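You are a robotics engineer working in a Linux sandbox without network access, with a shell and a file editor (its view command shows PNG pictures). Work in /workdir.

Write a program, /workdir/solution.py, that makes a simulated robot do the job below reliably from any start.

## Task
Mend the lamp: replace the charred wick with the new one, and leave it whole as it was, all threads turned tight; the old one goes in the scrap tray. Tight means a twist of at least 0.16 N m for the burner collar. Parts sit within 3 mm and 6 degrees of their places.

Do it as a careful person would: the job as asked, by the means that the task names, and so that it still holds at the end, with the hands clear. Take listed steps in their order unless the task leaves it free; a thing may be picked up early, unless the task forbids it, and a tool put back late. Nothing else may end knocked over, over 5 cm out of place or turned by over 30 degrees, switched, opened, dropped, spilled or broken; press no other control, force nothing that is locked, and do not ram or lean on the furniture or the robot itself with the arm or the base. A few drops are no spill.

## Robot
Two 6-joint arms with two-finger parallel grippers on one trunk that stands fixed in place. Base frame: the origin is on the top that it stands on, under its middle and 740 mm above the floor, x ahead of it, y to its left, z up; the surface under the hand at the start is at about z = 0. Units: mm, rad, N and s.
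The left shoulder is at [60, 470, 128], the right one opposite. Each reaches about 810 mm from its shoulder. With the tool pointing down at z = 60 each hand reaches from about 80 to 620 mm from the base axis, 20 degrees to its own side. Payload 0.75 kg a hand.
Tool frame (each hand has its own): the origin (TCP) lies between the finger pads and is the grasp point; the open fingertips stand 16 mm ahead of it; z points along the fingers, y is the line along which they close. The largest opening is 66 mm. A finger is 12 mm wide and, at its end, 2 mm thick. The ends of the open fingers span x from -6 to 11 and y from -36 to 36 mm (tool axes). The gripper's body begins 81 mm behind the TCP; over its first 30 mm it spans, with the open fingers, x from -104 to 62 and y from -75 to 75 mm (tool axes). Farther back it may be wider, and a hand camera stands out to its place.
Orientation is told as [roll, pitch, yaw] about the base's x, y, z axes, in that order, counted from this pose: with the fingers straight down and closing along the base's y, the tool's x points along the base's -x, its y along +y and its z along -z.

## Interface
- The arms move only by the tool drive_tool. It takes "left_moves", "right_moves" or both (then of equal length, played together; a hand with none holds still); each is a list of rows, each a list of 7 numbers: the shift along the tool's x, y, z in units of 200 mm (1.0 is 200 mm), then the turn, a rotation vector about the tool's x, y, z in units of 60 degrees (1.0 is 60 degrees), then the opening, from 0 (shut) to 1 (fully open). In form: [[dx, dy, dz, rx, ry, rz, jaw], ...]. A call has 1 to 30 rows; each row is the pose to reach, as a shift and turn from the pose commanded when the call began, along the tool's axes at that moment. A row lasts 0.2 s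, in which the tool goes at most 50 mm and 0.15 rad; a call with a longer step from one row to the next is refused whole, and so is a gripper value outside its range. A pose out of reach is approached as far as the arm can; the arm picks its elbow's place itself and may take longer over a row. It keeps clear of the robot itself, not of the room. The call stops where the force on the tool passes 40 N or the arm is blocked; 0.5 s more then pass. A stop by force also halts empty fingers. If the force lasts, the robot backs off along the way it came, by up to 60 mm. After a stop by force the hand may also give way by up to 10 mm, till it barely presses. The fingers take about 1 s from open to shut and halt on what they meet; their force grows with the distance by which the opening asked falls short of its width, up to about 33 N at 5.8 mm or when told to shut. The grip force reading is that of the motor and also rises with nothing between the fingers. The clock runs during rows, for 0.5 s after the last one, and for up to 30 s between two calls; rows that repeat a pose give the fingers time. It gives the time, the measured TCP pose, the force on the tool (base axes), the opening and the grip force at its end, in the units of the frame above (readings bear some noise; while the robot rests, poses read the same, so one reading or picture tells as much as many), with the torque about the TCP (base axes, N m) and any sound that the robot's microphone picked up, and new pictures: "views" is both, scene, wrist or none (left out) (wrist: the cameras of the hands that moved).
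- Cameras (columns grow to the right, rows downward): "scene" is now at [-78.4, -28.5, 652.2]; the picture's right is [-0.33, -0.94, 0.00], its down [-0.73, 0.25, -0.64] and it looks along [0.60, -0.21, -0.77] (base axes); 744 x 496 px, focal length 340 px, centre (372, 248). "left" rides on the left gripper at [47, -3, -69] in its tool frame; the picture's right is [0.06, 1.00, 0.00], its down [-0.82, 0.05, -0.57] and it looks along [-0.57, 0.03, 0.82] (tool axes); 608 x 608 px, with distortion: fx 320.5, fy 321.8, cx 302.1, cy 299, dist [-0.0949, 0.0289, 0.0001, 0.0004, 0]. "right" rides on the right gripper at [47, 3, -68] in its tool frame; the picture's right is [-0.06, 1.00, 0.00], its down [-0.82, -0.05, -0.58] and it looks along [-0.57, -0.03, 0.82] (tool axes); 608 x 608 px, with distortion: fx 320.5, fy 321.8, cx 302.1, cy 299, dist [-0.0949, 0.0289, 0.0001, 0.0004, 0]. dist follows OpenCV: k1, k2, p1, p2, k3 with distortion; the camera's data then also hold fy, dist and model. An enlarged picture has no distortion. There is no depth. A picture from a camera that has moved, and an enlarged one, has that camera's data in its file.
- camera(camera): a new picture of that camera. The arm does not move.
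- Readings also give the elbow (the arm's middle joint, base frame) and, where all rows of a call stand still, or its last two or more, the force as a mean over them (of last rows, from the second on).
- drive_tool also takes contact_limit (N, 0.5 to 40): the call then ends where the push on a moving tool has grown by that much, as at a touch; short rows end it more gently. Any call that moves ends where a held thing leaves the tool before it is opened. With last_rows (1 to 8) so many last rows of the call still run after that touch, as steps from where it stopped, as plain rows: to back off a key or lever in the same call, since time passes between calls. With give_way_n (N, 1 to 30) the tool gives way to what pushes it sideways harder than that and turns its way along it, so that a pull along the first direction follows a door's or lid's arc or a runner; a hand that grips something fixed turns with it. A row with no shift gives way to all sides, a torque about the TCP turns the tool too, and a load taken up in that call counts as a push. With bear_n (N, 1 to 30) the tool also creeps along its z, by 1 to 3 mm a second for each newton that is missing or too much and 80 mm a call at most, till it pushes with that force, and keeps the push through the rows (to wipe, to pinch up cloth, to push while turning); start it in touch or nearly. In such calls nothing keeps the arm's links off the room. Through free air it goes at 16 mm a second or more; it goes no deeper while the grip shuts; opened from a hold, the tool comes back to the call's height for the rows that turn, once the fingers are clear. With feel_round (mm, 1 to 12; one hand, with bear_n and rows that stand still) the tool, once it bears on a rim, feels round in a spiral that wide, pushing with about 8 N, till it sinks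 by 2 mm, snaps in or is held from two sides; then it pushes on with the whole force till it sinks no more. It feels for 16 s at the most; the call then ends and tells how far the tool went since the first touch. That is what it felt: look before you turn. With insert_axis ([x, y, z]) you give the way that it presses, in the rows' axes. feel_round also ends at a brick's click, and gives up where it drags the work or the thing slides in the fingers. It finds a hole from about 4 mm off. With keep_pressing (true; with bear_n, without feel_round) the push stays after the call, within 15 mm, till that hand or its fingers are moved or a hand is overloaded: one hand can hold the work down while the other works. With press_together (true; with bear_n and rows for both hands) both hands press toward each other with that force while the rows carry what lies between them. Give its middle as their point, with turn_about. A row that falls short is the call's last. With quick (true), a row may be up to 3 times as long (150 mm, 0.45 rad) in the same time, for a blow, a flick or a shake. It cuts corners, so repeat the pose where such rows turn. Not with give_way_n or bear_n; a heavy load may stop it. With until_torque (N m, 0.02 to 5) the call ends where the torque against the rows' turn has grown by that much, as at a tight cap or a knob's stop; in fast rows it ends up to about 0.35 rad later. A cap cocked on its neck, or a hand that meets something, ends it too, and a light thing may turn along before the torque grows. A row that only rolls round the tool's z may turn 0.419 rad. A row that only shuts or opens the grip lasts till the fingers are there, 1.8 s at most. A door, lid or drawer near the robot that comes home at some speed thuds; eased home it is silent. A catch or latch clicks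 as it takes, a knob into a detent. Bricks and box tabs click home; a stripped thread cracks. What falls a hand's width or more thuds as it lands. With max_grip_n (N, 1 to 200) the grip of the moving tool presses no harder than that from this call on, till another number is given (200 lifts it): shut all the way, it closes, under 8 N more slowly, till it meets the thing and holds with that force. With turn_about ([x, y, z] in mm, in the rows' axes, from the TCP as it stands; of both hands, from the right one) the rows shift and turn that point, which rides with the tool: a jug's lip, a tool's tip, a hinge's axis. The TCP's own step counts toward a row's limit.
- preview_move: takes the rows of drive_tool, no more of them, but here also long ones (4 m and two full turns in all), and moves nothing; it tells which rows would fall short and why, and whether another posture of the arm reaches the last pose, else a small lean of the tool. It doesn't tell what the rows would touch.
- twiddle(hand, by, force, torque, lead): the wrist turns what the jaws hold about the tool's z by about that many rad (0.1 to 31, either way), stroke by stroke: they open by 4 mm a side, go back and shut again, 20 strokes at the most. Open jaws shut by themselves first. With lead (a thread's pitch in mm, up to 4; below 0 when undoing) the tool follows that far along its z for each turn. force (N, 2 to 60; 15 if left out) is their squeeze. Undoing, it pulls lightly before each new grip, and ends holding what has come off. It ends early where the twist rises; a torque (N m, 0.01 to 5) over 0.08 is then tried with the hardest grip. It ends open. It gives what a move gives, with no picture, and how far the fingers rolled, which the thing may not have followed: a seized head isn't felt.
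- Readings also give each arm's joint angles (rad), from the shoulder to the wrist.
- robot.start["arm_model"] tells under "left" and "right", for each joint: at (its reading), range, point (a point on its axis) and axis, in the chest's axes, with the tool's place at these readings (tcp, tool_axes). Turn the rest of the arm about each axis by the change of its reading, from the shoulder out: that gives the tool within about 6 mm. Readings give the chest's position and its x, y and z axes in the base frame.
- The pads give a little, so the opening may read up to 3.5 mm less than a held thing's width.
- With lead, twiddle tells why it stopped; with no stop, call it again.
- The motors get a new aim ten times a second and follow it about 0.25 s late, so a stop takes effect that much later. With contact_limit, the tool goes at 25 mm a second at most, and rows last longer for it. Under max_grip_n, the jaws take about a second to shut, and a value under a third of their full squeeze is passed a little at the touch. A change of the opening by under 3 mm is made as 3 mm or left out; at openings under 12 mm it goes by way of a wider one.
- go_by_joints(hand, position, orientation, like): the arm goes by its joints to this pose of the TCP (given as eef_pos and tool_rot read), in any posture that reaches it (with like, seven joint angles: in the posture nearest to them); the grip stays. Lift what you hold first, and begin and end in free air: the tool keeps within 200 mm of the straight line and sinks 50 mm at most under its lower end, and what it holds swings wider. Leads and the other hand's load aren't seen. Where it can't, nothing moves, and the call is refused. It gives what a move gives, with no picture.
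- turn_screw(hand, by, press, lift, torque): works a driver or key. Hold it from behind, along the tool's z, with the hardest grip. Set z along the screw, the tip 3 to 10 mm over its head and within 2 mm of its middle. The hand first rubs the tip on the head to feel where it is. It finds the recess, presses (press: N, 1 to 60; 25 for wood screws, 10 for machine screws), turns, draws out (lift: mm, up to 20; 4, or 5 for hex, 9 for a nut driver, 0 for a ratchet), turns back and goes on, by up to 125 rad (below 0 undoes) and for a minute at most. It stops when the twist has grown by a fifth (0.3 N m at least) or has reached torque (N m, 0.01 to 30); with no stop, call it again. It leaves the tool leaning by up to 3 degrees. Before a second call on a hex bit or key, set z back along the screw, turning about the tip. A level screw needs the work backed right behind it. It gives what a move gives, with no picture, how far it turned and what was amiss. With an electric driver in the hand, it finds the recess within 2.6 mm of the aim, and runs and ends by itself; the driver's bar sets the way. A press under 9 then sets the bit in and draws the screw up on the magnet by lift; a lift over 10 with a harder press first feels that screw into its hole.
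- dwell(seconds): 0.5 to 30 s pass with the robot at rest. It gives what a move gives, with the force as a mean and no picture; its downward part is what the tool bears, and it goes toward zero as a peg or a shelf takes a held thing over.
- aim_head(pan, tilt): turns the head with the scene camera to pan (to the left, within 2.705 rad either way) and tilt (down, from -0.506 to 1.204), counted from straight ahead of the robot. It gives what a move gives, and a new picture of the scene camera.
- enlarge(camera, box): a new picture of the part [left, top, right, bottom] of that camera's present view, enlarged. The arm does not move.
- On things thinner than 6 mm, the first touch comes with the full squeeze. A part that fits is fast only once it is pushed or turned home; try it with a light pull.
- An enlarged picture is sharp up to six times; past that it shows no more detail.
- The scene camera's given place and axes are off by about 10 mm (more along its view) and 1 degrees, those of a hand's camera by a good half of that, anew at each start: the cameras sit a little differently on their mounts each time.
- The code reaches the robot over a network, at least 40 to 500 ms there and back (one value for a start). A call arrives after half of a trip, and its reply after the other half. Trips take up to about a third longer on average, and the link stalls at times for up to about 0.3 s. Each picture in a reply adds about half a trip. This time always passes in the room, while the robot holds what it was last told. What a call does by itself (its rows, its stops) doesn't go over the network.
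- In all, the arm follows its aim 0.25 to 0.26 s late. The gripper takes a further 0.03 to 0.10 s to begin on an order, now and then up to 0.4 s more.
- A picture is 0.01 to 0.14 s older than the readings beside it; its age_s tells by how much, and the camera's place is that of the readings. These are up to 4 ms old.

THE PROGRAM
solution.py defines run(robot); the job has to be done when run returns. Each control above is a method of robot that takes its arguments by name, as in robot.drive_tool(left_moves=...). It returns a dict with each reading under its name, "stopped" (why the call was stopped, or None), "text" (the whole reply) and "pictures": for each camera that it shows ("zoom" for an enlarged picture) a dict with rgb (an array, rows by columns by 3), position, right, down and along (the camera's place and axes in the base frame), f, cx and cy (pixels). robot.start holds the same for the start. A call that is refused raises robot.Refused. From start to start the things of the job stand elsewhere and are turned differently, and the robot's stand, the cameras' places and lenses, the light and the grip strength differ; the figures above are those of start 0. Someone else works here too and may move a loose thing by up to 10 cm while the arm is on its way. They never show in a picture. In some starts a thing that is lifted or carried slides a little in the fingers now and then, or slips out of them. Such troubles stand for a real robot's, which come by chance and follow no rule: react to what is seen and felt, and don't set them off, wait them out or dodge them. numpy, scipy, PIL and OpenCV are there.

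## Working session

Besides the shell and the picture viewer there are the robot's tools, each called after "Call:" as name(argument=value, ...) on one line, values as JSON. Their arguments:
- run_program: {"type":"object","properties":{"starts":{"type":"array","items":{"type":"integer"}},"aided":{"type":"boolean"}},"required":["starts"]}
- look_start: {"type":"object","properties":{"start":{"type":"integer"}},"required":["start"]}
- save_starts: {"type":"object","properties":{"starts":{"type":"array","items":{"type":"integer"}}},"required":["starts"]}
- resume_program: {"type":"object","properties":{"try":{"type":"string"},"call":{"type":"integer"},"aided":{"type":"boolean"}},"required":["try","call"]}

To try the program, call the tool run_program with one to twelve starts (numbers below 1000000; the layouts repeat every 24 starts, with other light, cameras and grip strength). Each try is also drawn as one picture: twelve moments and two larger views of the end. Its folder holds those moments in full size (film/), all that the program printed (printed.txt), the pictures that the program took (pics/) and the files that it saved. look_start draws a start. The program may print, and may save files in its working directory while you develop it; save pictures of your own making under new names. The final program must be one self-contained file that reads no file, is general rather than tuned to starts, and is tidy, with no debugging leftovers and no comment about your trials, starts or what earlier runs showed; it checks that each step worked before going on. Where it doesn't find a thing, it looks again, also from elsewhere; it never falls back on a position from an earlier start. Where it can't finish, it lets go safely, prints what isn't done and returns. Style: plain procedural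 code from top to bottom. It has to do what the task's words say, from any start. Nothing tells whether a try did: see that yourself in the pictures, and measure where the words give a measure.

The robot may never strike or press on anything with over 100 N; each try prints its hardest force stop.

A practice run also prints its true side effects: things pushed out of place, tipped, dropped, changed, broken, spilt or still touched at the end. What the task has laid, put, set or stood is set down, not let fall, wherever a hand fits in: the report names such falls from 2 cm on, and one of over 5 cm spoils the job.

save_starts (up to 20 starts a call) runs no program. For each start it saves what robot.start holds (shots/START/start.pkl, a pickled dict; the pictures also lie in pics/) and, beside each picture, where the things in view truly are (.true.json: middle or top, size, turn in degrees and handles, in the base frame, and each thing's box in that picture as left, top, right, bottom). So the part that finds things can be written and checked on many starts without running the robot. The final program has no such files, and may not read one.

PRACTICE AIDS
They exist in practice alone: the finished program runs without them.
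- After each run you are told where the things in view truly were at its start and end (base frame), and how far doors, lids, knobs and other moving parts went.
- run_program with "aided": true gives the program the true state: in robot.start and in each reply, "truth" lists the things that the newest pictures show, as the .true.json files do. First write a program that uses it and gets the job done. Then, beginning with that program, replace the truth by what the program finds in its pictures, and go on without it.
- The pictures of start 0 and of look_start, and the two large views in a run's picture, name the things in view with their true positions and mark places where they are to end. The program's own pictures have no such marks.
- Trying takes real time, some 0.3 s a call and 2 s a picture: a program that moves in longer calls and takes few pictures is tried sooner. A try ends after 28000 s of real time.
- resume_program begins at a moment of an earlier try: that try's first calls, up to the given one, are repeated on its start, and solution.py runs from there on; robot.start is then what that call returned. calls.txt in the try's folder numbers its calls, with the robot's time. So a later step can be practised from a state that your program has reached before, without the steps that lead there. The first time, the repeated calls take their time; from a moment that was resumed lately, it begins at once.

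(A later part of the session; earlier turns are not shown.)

View /workdir/view/a.png

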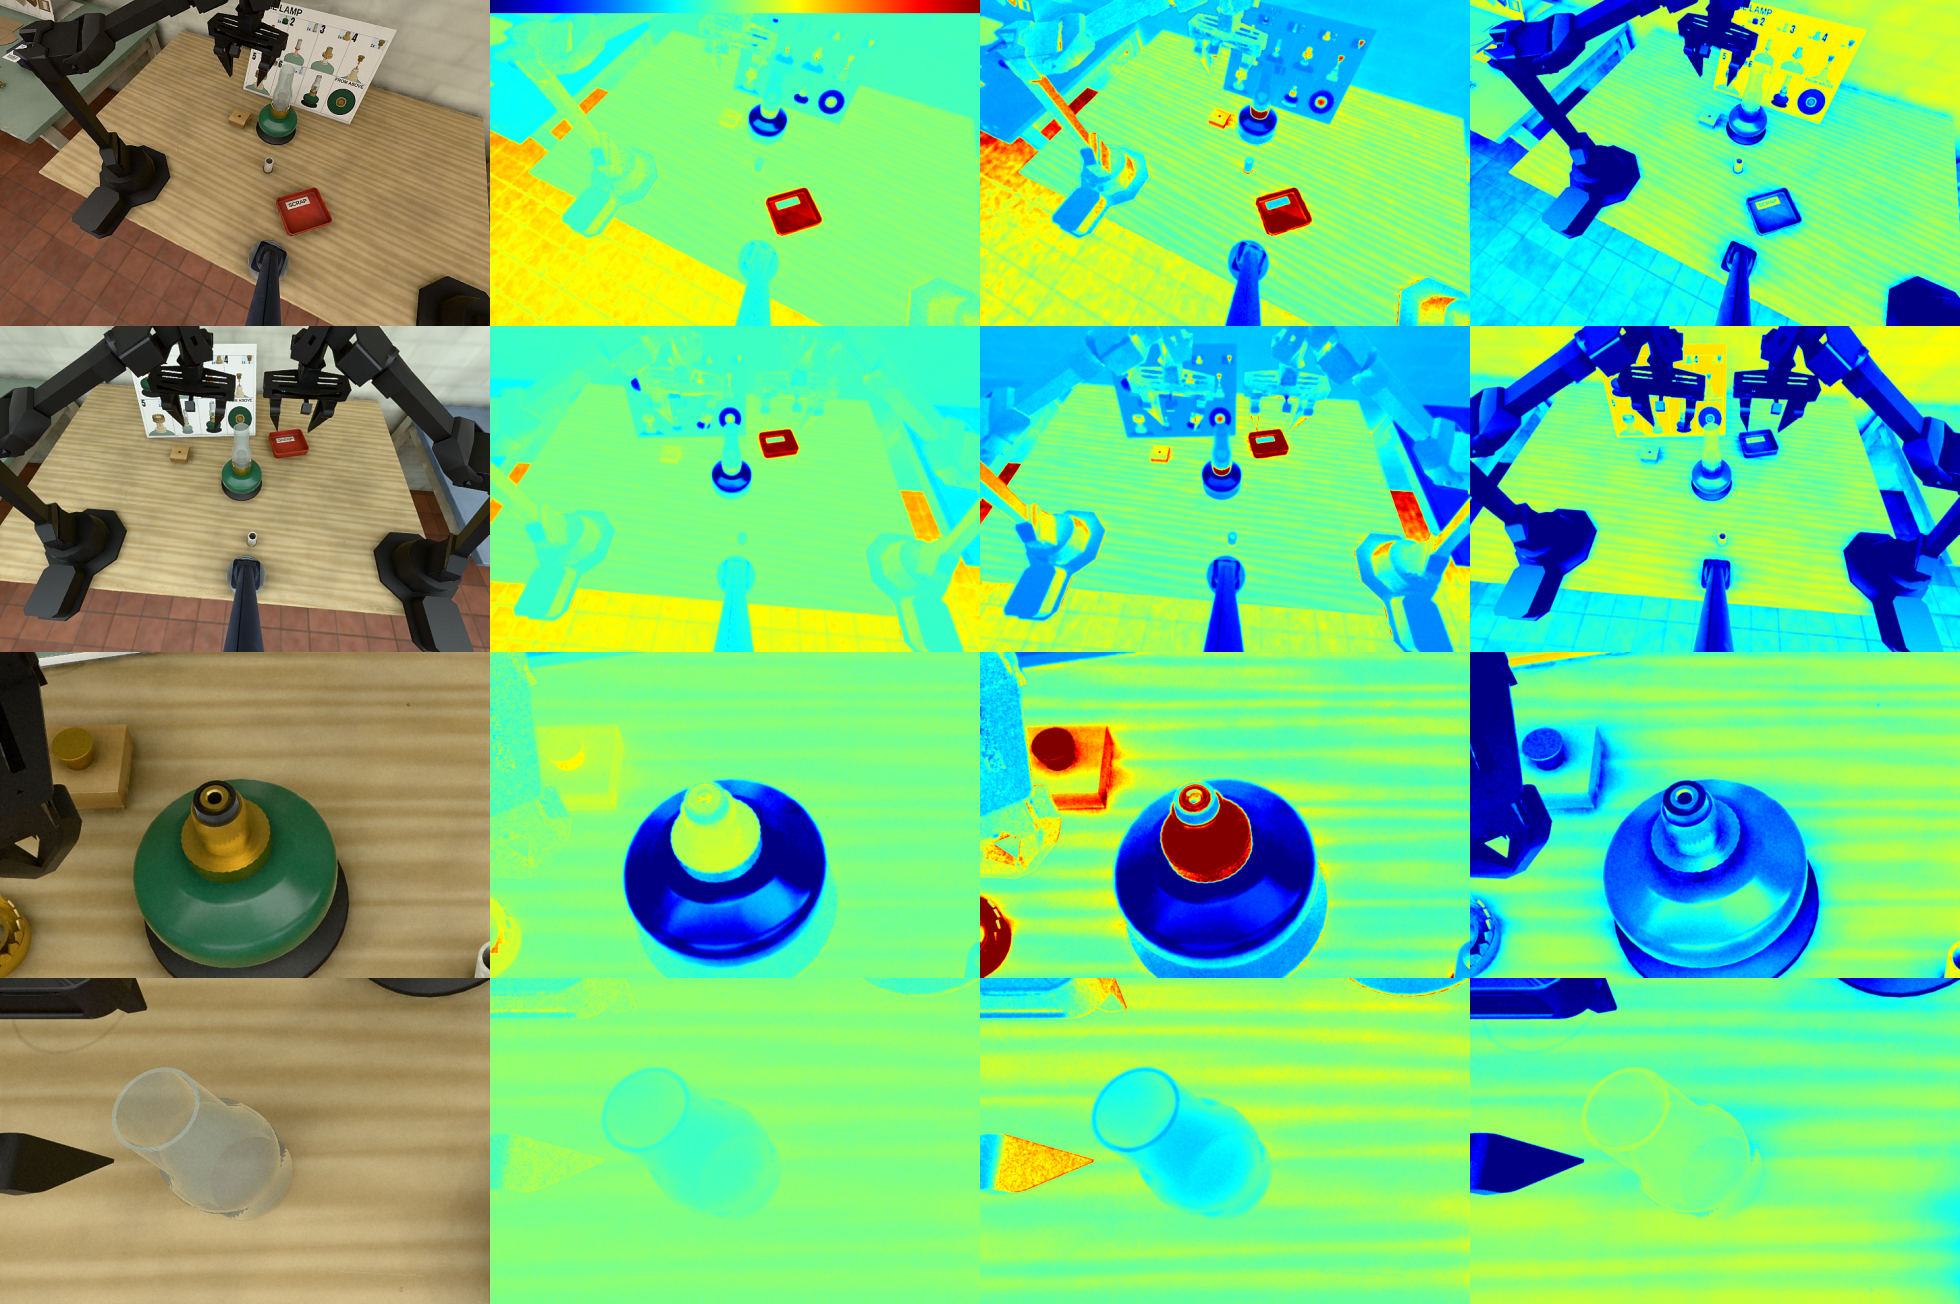

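```bash
cd /workdir; ls; ls src tools runs
```

```text
__pycache__
old
pics
runs
shots
solution.py
src
start0
tools
view
runs:
003_start3
004_start3
005_start0
006_start0
006_start13
006_start8
007_start1
008_start1
009_start1
010_start1
011_start1
012_start1

src:
a2_shapes.py
a_const.py
b_geom.py
base0.py
c_see.py
d_arm.py
dev.py
e1.py
e2.py
e3.py
e4.py
e5.py
e6.py
e7.py
ex.py
fit0.py
kin0.py
resume.py

tools:
b1.py
b2.py
ba.py
ba2.py
lay.py
lib.py
mk.sh
mont.py
rect.py
state.py
t1.py
t10.py
t11.py
t12.py
t2.py
t3.py
t4.py
t5.py
t6.py
t7.py
t8.py
t9.py
```

```bash
cd /workdir; cat src/a_const.py src/a2_shapes.py src/b_geom.py
```

```text
"""Mends an oil lamp: takes it apart, changes the wick and builds it up again.

All lengths are in mm. Every part is a turned shape, so it is found by fitting its known outline
to the edges in a picture. The hand cameras are calibrated on the fingers, and the arms on the lamp.
"""
from types import SimpleNamespace

import cv2
import numpy as np
from scipy.optimize import least_squares
from scipy.spatial.transform import Rotation

UP = np.array([0.0, 0.0, 1.0])
HANDS = ("left", "right")
SHOULDER = {"left": np.array([60.0, 470.0, 128.0]), "right": np.array([60.0, -470.0, 128.0])}
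SIDE = {"left": -1.0, "right": 1.0}
UPPER_ARM, ELBOW_SKEW, FOREARM, HAND_LENGTH = 305.9, 0.1970, 300.0, 199.8
TOOL_DOWN = np.diag([-1.0, 1.0, -1.0])
FULL_OPEN = 66.0
FRICTION_LAG = np.array([4.0, 9.0, 10.0, 4.0, 7.0, 4.0]) / 1000
FAINT_EDGE = 15.0
EDGE_COLOURS = 290 * np.array([[0.48, 0.53, 0.70], [-0.72, -0.21, 0.66], [0.50, -0.82, 0.28]]).T * [0.9, 2.5, 2.5]

# Outline of one finger in the tool frame, y counted from its pad, and the samples on each edge.
FINGER = np.array([[16.08, 19.22, -24.11], [8.3, 2.33, 15.1], [8.37, 0.04, 15.68], [-1.56, -0.06, 15.61],
                   [-14.38, 3.49, -19.33], [-26.71, 6.91, -52.92], [-24.87, 7.57, -57.56], [-18.46, 7.96, -59.83]])
FINGER_SAMPLES = (24, 0, 8, 20, 24, 4, 4)

# Profiles (radius, height, mark), from the foot up the outside. A mark of 1 is a corner that shows
# as a line; -1 begins a stretch that hides other things but gives no edge of its own.
PROFILES = {
    "base": [(0, 0), (70, 0), (70, 4.8), (49.5, 14), (35.9, 24, -1), (36, 24.1), (59.8, 34.3), (63.7, 39.2),
             (64.75, 59.2), (61.7, 66.1), (50, 73.9), (40.2, 80.4), (24, 85.5, -1), (0, 85)],
    "tube": [(0, 85, -1), (21, 85), (21, 92), (20, 93), (16.6, 93, 1), (16.6, 85.1, -1), (9, 85.1), (9, 138.8),
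             (8, 141, 1), (5.1, 141, 1), (4, 140, 1), (4, 120, -1), (0, 120)],
    "wick": [(9.6, 0, -1), (16, 0, 1), (16, 5, 1), (12.5, 5, 1), (12.5, 55, 1), (9.6, 55, 1), (9.6, 0.1)],
    "collar": [(21.5, 0, -1), (26.87, 0, 1), (26.87, 14, 1), (15.5, 14), (15.5, 44), (14.5, 46), (13, 46, 1),
               (13, 8, -1), (21.5, 8)],
    "spreader": [(0, 0), (2.5, 0), (3.5, 2), (3.5, 18, -1), (10.5, 18, 1), (10.5, 32.2), (14.45, 34), (14.45, 36.2),
                 (13.9, 37), (0, 37)],
    "gallery": [(16, 0, 1), (29, 0, 1), (29, 14, -1), (29, 19, -1), (27.5, 19, -1), (24.6, 4, -1), (18.6, 4),
                (18.6, 14.15, 1), (16, 14.15, 1), (16, 0.1, 1), (16.1, 0.05)],
    "chimney": [(22, 0), (24, 0, 1), (23.9, 18), (26.3, 32), (28.8, 42), (29, 52), (28.2, 62), (24.7, 74), (21.8, 86),
                (21.1, 100), (20.2, 150, 1), (18.1, 150, 1), (18.1, 149)],
    "block": [(0, 0, -1), (29, 0, -1), (29, 24, -1), (4.5, 24, 1), (4.5, 4, -1), (0, 4)],
}
SEAT = {"base": 0.0, "tube": 0.0, "wick": 85.0, "collar": 85.0, "spreader": 123.0, "gallery": 99.0, "chimney": 103.0,
        "block": 0.0}

S = SimpleNamespace()


class Trouble(Exception):
    """A step that could not be done."""


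# ---------------------------------------------------------------- geometry

def unit(v):
    return v / np.maximum(np.linalg.norm(v, axis=-1, keepdims=True), 1e-12)


def turn(rotvec):
    return cv2.Rodrigues(np.asarray(rotvec, float))[0]


def rotvec(matrix):
    return Rotation.from_matrix(matrix).as_rotvec()


def across(axis):
    """Two unit vectors at right angles to an axis."""
    u = unit(np.cross([0.0, 1.0, 0.0] if abs(axis[1]) < 0.9 else [1.0, 0.0, 0.0], axis))
    return u, np.cross(axis, u)


def at(xy, z):
    return np.array([xy[0], xy[1], z], float)


def gap(a, b):
    """Distance seen from above."""
    return float(np.hypot(a[0] - b[0], a[1] - b[1]))


def lean(axis, other=UP):
    """Angle between two directions in degrees."""
    return float(np.degrees(np.arccos(np.clip(axis @ other, -1, 1))))


def forward(hand, q):
    """TCP, tool axes and elbow for six joint angles."""
    side = SIDE[hand]
    out = np.array([np.cos(side * q[0]), np.sin(side * q[0]), 0.0])
    hinge = np.array([-out[1], out[0], 0.0])
    elbow = SHOULDER[hand] + UPPER_ARM * (out * np.sin(q[1] + ELBOW_SKEW) + UP * np.cos(q[1] + ELBOW_SKEW))
    fore = out * np.sin(q[1] + q[2]) + UP * np.cos(q[1] + q[2])
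    hinge = turn(fore * side * q[3]) @ hinge
    z = turn(hinge * q[4]) @ fore
    y = turn(z * side * q[5]) @ hinge
    return elbow + FOREARM * fore + HAND_LENGTH * z, np.column_stack([np.cross(y, z), y, z]), elbow


def inverse(hand, p, axes):
    """Six joint angles for a tool pose, elbow up."""
    side, z = SIDE[hand], axes[:, 2]
    wrist = p - HAND_LENGTH * z - SHOULDER[hand]
    bearing, span = np.arctan2(wrist[1], wrist[0]), np.linalg.norm(wrist)
    slope = np.arctan2(np.hypot(wrist[0], wrist[1]), wrist[2])
    upper = slope - np.arccos(min(1.0, (UPPER_ARM ** 2 + span ** 2 - FOREARM ** 2) / (2 * UPPER_ARM * span)))
    lower = slope + np.arccos(min(1.0, (FOREARM ** 2 + span ** 2 - UPPER_ARM ** 2) / (2 * FOREARM * span)))
    out = np.array([np.cos(bearing), np.sin(bearing), 0.0])
    hinge, fore = np.array([-out[1], out[0], 0.0]), out * np.sin(lower) + UP * np.cos(lower)
    bend = unit(np.cross(fore, z))
    bend = bend if bend @ hinge >= 0 else -bend
    return np.array([side * bearing, upper - ELBOW_SKEW, lower - upper + ELBOW_SKEW,
                     side * np.arctan2(np.cross(hinge, bend) @ fore, hinge @ bend),
                     np.arctan2(np.cross(fore, z) @ bend, fore @ z),
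                     side * np.arctan2(np.cross(bend, axes[:, 1]) @ z, bend @ axes[:, 1])])


def outward(hand, p):
    """Level direction from a shoulder to a place."""
    return unit(at(p, 0) - at(SHOULDER[hand], 0))


def posture(hand, p, pitch=0.0, spin=0.0):
    """Tool axes at a place: fingers down, pitched away from the shoulder, then spun about the vertical (degrees)."""
    out = outward(hand, p)
    return turn(UP * (np.arctan2(out[1], out[0]) + np.radians(spin))) @ turn([0, -np.radians(pitch), 0]) @ TOOL_DOWN


def swing_onto(a, b):
    """The shortest turn that takes one direction to another."""
    return turn(unit(np.cross(a, b)) * np.radians(lean(a, b)))


def project(pic, points):
    """Pixels of points in a picture."""
    d = np.asarray(points, float) - pic["position"]
    depth = np.maximum(d @ pic["along"], 1.0)
    x, y = d @ pic["right"] / depth, d @ pic["down"] / depth
    if pic.get("dist") is not None:
        k = pic["dist"]
        r2 = np.minimum(x * x + y * y, 2.5)
        g = 1 + k[0] * r2 + k[1] * r2 * r2
        x, y = (x * g + 2 * k[2] * x * y + k[3] * (r2 + 2 * x * x), y * g + k[2] * (r2 + 2 * y * y) + 2 * k[3] * x * y)
    return np.stack([pic["f"] * x + pic["cx"], pic.get("fy", pic["f"]) * y + pic["cy"]], -1)


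def ray(pic, uv):
    """Directions in which pixels look."""
    uv = np.asarray(uv, float)
    x = x0 = (uv[..., 0] - pic["cx"]) / pic["f"]
    y = y0 = (uv[..., 1] - pic["cy"]) / pic.get("fy", pic["f"])
    if pic.get("dist") is not None:
        k = pic["dist"]
        for _ in range(10):
            r2 = x * x + y * y
            g = 1 + k[0] * r2 + k[1] * r2 * r2
            x, y = ((x0 - 2 * k[2] * x * y - k[3] * (r2 + 2 * x * x)) / g,
                    (y0 - k[2] * (r2 + 2 * y * y) - 2 * k[3] * x * y) / g)
    return unit(x[..., None] * pic["right"] + y[..., None] * pic["down"] + pic["along"])


def on_level(pic, uv, z):
    """Where pixels meet the level plane at a height."""
    d = ray(pic, uv)
    return pic["position"] + d * ((z - pic["position"][2]) / np.minimum(d[..., 2:], -1e-3))


def placed(pic, position, axes):
    """The same picture with its camera at another pose."""
    return dict(pic, position=position, right=axes[:, 0], down=axes[:, 1], along=axes[:, 2])


def camera_axes(pic):
    return Rotation.from_matrix(np.column_stack([pic["right"], pic["down"], pic["along"]])).as_matrix()
```

```bash
cd /workdir; cat src/c_see.py
```

```text
# ---------------------------------------------------------------- fitting outlines to pictures

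def make_shape(profile, clear=False):
    p = np.array([q[:2] for q in profile], float)
    low = p[:, 1].min() - 1
    solid = np.zeros((int((p[:, 1].max() - low + 1) * 4) + 1, int(p[:, 0].max() * 4) + 6), np.uint8)
    cv2.fillPoly(solid, [np.round((p - [0, low]) * 64).astype(np.int32)], 1, shift=4)
    solid = cv2.erode(solid, np.ones((3, 3), np.uint8), borderType=cv2.BORDER_REPLICATE)
    return SimpleNamespace(p=p, mark=[q[2] if len(q) > 2 else 0 for q in profile], solid=solid, low=low, clear=clear,
                           radius=p[:, 0].max(), bottom=p[:, 1].min(), top=p[:, 1].max())


SHAPES = {name: make_shape(profile, name == "chimney") for name, profile in PROFILES.items()}


def outline(shape, o, a, eye, step):
    """Points on the silhouette and the corners of a shape at o with axis a, as seen from eye."""
    p, height = shape.p, (eye - o) @ a
    u = eye - o - height * a
    away = max(np.linalg.norm(u), 1e-6)
    u = u / away
    d = np.diff(p, axis=0)
    length = np.linalg.norm(d, axis=1)
    n = np.column_stack([d[:, 1], -d[:, 0]]) / length[:, None]
    rows = []
    for i in range(len(d)):
        if shape.mark[i] < 0:
            continue
        if n[i, 0] > 1e-6:
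            cos = (n[i, 0] * p[i, 0] + n[i, 1] * (p[i, 1] - height)) / (n[i, 0] * away)
            count = max(1, int(length[i] / step))
            for sign in (1, -1) if abs(cos) < 1 else ():
                rows += [(i, (k + 0.5) / count, sign * np.arccos(cos), *n[i], 0) for k in range(count)]
        if i > 0 and p[i, 0] > 0:
            count = max(24, int(2 * np.pi * p[i, 0] / step))
            angle = (np.arange(count) + 0.5) / count * 2 * np.pi
            before, after = (n[j, 0] * (away * np.cos(angle) - p[i, 0]) + n[j, 1] * (height - p[i, 1]) > 0
                             for j in (i - 1, i))
            convex = d[i - 1, 0] * d[i, 1] - d[i - 1, 1] * d[i, 0] > 0
            keep = ((before != after) & convex) | (before & after & (shape.mark[i] == 1))
            middle = unit(n[i - 1] + n[i])
            rows += [(i, 0, t, *middle, 1) for t in angle[keep]]
    q = np.array(rows, float).reshape(-1, 6)
    i = q[:, 0].astype(int)
    rz = p[i] + q[:, 1:2] * d[i]
    radial = np.cos(q[:, 2:3]) * u + np.sin(q[:, 2:3]) * np.cross(a, u)
    normal, round_ = q[:, 3:4] * radial + q[:, 4:5] * a, np.cross(a, radial)
    return {"P": o + rz[:, :1] * radial + rz[:, 1:] * a, "N": normal, "radial": radial, "i": i, "t": q[:, 1],
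            "T": np.where(q[:, 5:6] > 0, round_, np.cross(normal, round_))}


def hidden(points, eye, shape, o, a):
    """Which points a shape hides from eye."""
    d = unit(eye - points)
    middle = o + a * (shape.bottom + shape.top) / 2
    ball = np.hypot(shape.radius, (shape.top - shape.bottom) / 2)
    nearest = ((middle - points) * d).sum(1)
    half = np.sqrt(np.maximum(ball ** 2 - ((middle - points) ** 2).sum(1) + nearest ** 2, 0))
    first, last = np.maximum(nearest - half, 0.3), np.minimum(nearest + half, np.linalg.norm(eye - points, axis=1))
    meets = last > first
    t = first[meets, None] + (last - first)[meets, None] * np.linspace(0, 1, int(ball * 2) + 2)
    q, d = points[meets] - o, d[meets]
    z = (q @ a)[:, None] + t * (d @ a)[:, None]
    r = np.sqrt(np.maximum((q * q).sum(1)[:, None] + 2 * t * (q * d).sum(1)[:, None] + t * t - z * z, 0))
    rows, columns = shape.solid.shape
    meets[meets] = shape.solid[np.clip(((z - shape.low) * 4 + 0.5).astype(int), 0, rows - 1),
                               np.minimum((r * 4 + 0.5).astype(int), columns - 1)].any(1)
    return meets


def edge_points(pic, bodies, others=(), step=1.5):
    """The edges of bodies (name, origin, axis) that show in a picture; others and the fingers only hide."""
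    eye = pic["position"]
    parts = [outline(SHAPES[name], o, a, eye, step) for name, o, a in bodies]
    for k, part in enumerate(parts):
        part["body"] = np.full(len(part["P"]), k)
    e = {key: np.concatenate([part[key] for part in parts]) for key in parts[0]}
    uv = project(pic, e["P"])
    rows, columns = pic["rgb"].shape[:2]
    ok = (uv > 3).all(1) & (uv < [columns - 4, rows - 4]).all(1) & ((e["P"] - eye) @ pic["along"] > 15)
    if pic.get("fingers") is not None:
        ok[ok] = pic["fingers"][uv[ok, 1].astype(int), uv[ok, 0].astype(int)] == 0
    for name, o, a in [*bodies, *others]:
        if not SHAPES[name].clear:
            ok[ok] = ~hidden((e["P"] + 0.25 * e["N"])[ok], eye, SHAPES[name], o, a)
    e = {key: value[ok] for key, value in e.items()}
    e["uv"] = uv[ok]
    n = unit(project(pic, e["P"] + 0.05 * e["T"]) - e["uv"])[:, ::-1] * [1, -1]
    e["n"] = n * np.where(((project(pic, e["P"] + 0.05 * e["N"]) - e["uv"]) * n).sum(1) < 0, -1, 1)[:, None]
    return e


def strips(image, e, reach):
    """The colours along each edge point's normal, every half pixel."""
    s = np.arange(-reach, reach + 0.25, 0.5)
    total = 0
    for k in (-1.2, 0, 1.2):
        q = (e["uv"][:, None] + k * e["n"][:, None, ::-1] * [1, -1] + s[None, :, None] * e["n"][:, None])
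        q = q.astype(np.float32)
        total = total + cv2.remap(image, q[..., 0], q[..., 1], cv2.INTER_LINEAR, borderMode=cv2.BORDER_REPLICATE)
    return s, total / 3


def best_steps(s, rise, spread, trust=1.0):
    """For each strip, the offset of its likeliest step and a weight from 0 to 1."""
    g0, g1, g2 = rise[:, :-2], rise[:, 1:-1], rise[:, 2:]
    place = s[2:-2] + 0.25 * np.clip((g0 - g2) / np.minimum(g0 - 2 * g1 + g2, -1e-6), -2, 2)
    like = ((g1 >= g0) & (g1 > g2) & (g1 > 0)) * g1 ** 2 / (g1 ** 2 + FAINT_EDGE ** 2)
    like = like * np.exp(-0.5 * (place / spread) ** 2) * trust
    best = np.arange(len(like)), like.argmax(1)
    return place[best], like[best] ** 2 / (like.sum(1) + 0.1)


def match(pic, e, spread):
    if not len(e["uv"]):
        return np.zeros(0), np.zeros(0)
    s, c = strips(pic["smooth"], e, 3 * spread + 2)
    return best_steps(s, np.linalg.norm(c[:, 2:] - c[:, :-2], axis=2), spread)


def gradients(pic, e):
    """Pixels that each edge point moves along its normal for a mm in x, y and z."""
    return np.stack([((project(pic, e["P"] + 0.05 * x) - e["uv"]) * e["n"]).sum(1) / 0.05 for x in np.eye(3)], 1)


def stack(shapes, o, a):
    """Bodies for shapes that sit on one another as they do on the lamp; o is the first one's origin."""
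    return [(shape, o + a * (SEAT[shape] - SEAT[shapes[0]]), a) for shape in shapes]


def refine(pic, shapes, o, a, others=(), slack=(30, 30, 30), tilt=6.0, spreads=(4, 3, 2, 1.2)):
    """Fits the pose of a stack of shapes. slack (mm) and tilt (degrees) say how far the first guess may be off."""
    o0, a0 = o, a
    prior = np.diag(1 / np.square([*slack, np.radians(tilt), np.radians(tilt)]))
    for spread in np.repeat(spreads, 2) * max(1.0, pic["f"] / 800):
        e = edge_points(pic, stack(shapes, o, a), others)
        off, w = match(pic, e, spread)
        g, (u, v) = gradients(pic, e), across(a)
        moment, back = np.cross(e["P"] - o, g), np.cross(a, a0)
        jac = np.column_stack([g, moment @ u, moment @ v])
        weighted = jac.T * w / spread ** 2
        x = np.linalg.solve(weighted @ jac + prior, weighted @ off + prior @ [*(o0 - o), back @ u, back @ v])
        o, a = o + x[:3], turn(x[3] * u + x[4] * v) @ a
    return SimpleNamespace(o=o, a=a, quality=float(w.sum() / max(len(w), 20)), edges=e, weights=w)


def sweep(pic, shapes, o, a, reach, others=()):
    """The origin, on its level and within about reach (mm), at which a stack's outline meets most edges."""
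    e = edge_points(pic, stack(shapes, o, a), others, 2.5)
    if len(e["uv"]) < 10:
        return o
    scale = pic["f"] / np.linalg.norm(e["P"].mean(0) - pic["position"])
    step = max(1.0, 0.7 * scale, reach * scale / 30)
    soft = cv2.GaussianBlur(pic["smooth"], (0, 0), step * 0.6)
    gx, gy = (cv2.Sobel(soft, cv2.CV_32F, *order) * step / 8 for order in ((1, 0), (0, 1)))
    xx, xy, yy = (gx * gx).sum(2), (gx * gy).sum(2), (gy * gy).sum(2)
    field = np.dstack([xx - yy, 2 * xy, xx + yy]) / (xx + yy + 100)[..., None]
    ticks = np.arange(-reach, reach + 0.01, step / scale)
    shifts = np.stack(np.meshgrid(ticks, ticks, 0.0), -1).reshape(-1, 3)
    score = 0
    for point, n in zip(e["P"], e["n"]):
        x, y = np.clip(project(pic, point + shifts) + 0.5, 0, [len(xx[0]) - 1, len(xx) - 1]).astype(int).T
        score = score + np.maximum(field[y, x] @ [n[0] ** 2 - n[1] ** 2, 2 * n[0] * n[1], -0.3], 0)
    return o + shifts[score.argmax()]


def nominal_mount(hand):
    """The hand camera's place and axes in the tool frame, as the pictures give them."""
    swing = turn(UP * 0.06 * SIDE[hand])
    return swing @ [47.15, 0, -68.3], swing @ np.array([[0, -0.81915, -0.57358], [1, 0, 0], [0, -0.57358, 0.81915]])


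def fit_mount(hand, pic, width, guess):
    """Fits the camera's true pose in the tool frame to the edges of the fingers."""
    points, along, sides = [], [], []
    for side in (1, -1):
        corners = (FINGER + [0, width / 2, 0]) * [1, side, 1]
        for i, count in enumerate(FINGER_SAMPLES):
            for k in range(count):
                points.append(corners[i] + (k + 1) / (count + 1) * (corners[i + 1] - corners[i]))
                along.append(unit(corners[i + 1] - corners[i]))
                sides.append([-side, side])
    points, (position, axes) = np.array(points), nominal_mount(hand)
    x, prior = np.array([0, 0, 0, *guess], float), np.diag(1 / np.square([0.009] * 3 + [6.0] * 3))
    for spread in (16, 12, 9, 7, 5, 4, 3, 2, 2, 1.5, 1.2, 1, 1):
        view = placed(pic, position + x[3:], turn(x[:3]) @ axes)
        uv = project(view, points)
        n = unit(project(view, points + 0.05 * np.array(along)) - uv)[:, ::-1] * sides
        ok = (uv > 4).all(1) & (uv < len(pic["rgb"]) - 5).all(1)
        e = {"P": points[ok], "uv": uv[ok], "n": n[ok]}
        s, c = strips(pic["soft"], e, 3 * spread + 4)
        c = c.max(2)
        inside = np.column_stack([c[:, :1], c[:, :1], c[:, :-6]])
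        off, w = best_steps(s, c[:, 2:] - c[:, :-2], spread, 1 / (1 + (inside / 90) ** 6))
        g = gradients(view, e)
        jac = -np.column_stack([np.cross(e["P"] - view["position"], g), g])
        x = x + np.linalg.solve((jac.T * w) @ jac / spread ** 2 + prior, (jac.T * w) @ off / spread ** 2 - prior @ x)
    return float(w.mean()), position + x[3:], turn(x[:3]) @ axes


def finger_mask(pic, p, axes, width):
    """The pixels of a hand camera's picture that its own fingers cover."""
    mask = np.zeros(pic["rgb"].shape[:2], np.uint8)
    ring = np.vstack([[[20, 45, -30], [19, 28, -26]], FINGER, [[-5, 12, -62], [-5, 45, -55]]])
    ring = np.vstack([np.linspace(a, b, 8, endpoint=False) for a, b in zip(ring, np.roll(ring, -1, 0))])
    for side in (1, -1):
        uv = project(pic, p + ((ring + [0, width / 2, 0]) * [1, side, 1]) @ axes.T)
        cv2.fillPoly(mask, [np.round(np.clip(uv, -2e4, 2e4)).astype(np.int32)], 1)
    return cv2.dilate(mask, np.ones((7, 7), np.uint8))


def prepared(pic):
    """Adds to a picture the table's colour and an image in which changes of hue count for more than wood grain."""
    soft = cv2.GaussianBlur(pic["rgb"].astype(np.float32), (0, 0), 0.7)
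    r, g, b = soft[::4, ::4].reshape(-1, 3).T
    wooden = (r > 1.2 * b) & (r < 2.5 * b) & (r > 0.98 * g) & (r < 1.45 * g) & (r > 60)
    wood = np.median(np.column_stack([r, g, b])[wooden], 0) if wooden.sum() > 200 else np.array([170.0, 135, 85])
    smooth = np.log(soft + 0.8 * wood.mean()) @ EDGE_COLOURS
    return dict(pic, soft=soft, wood=wood, smooth=smooth.astype(np.float32))
```

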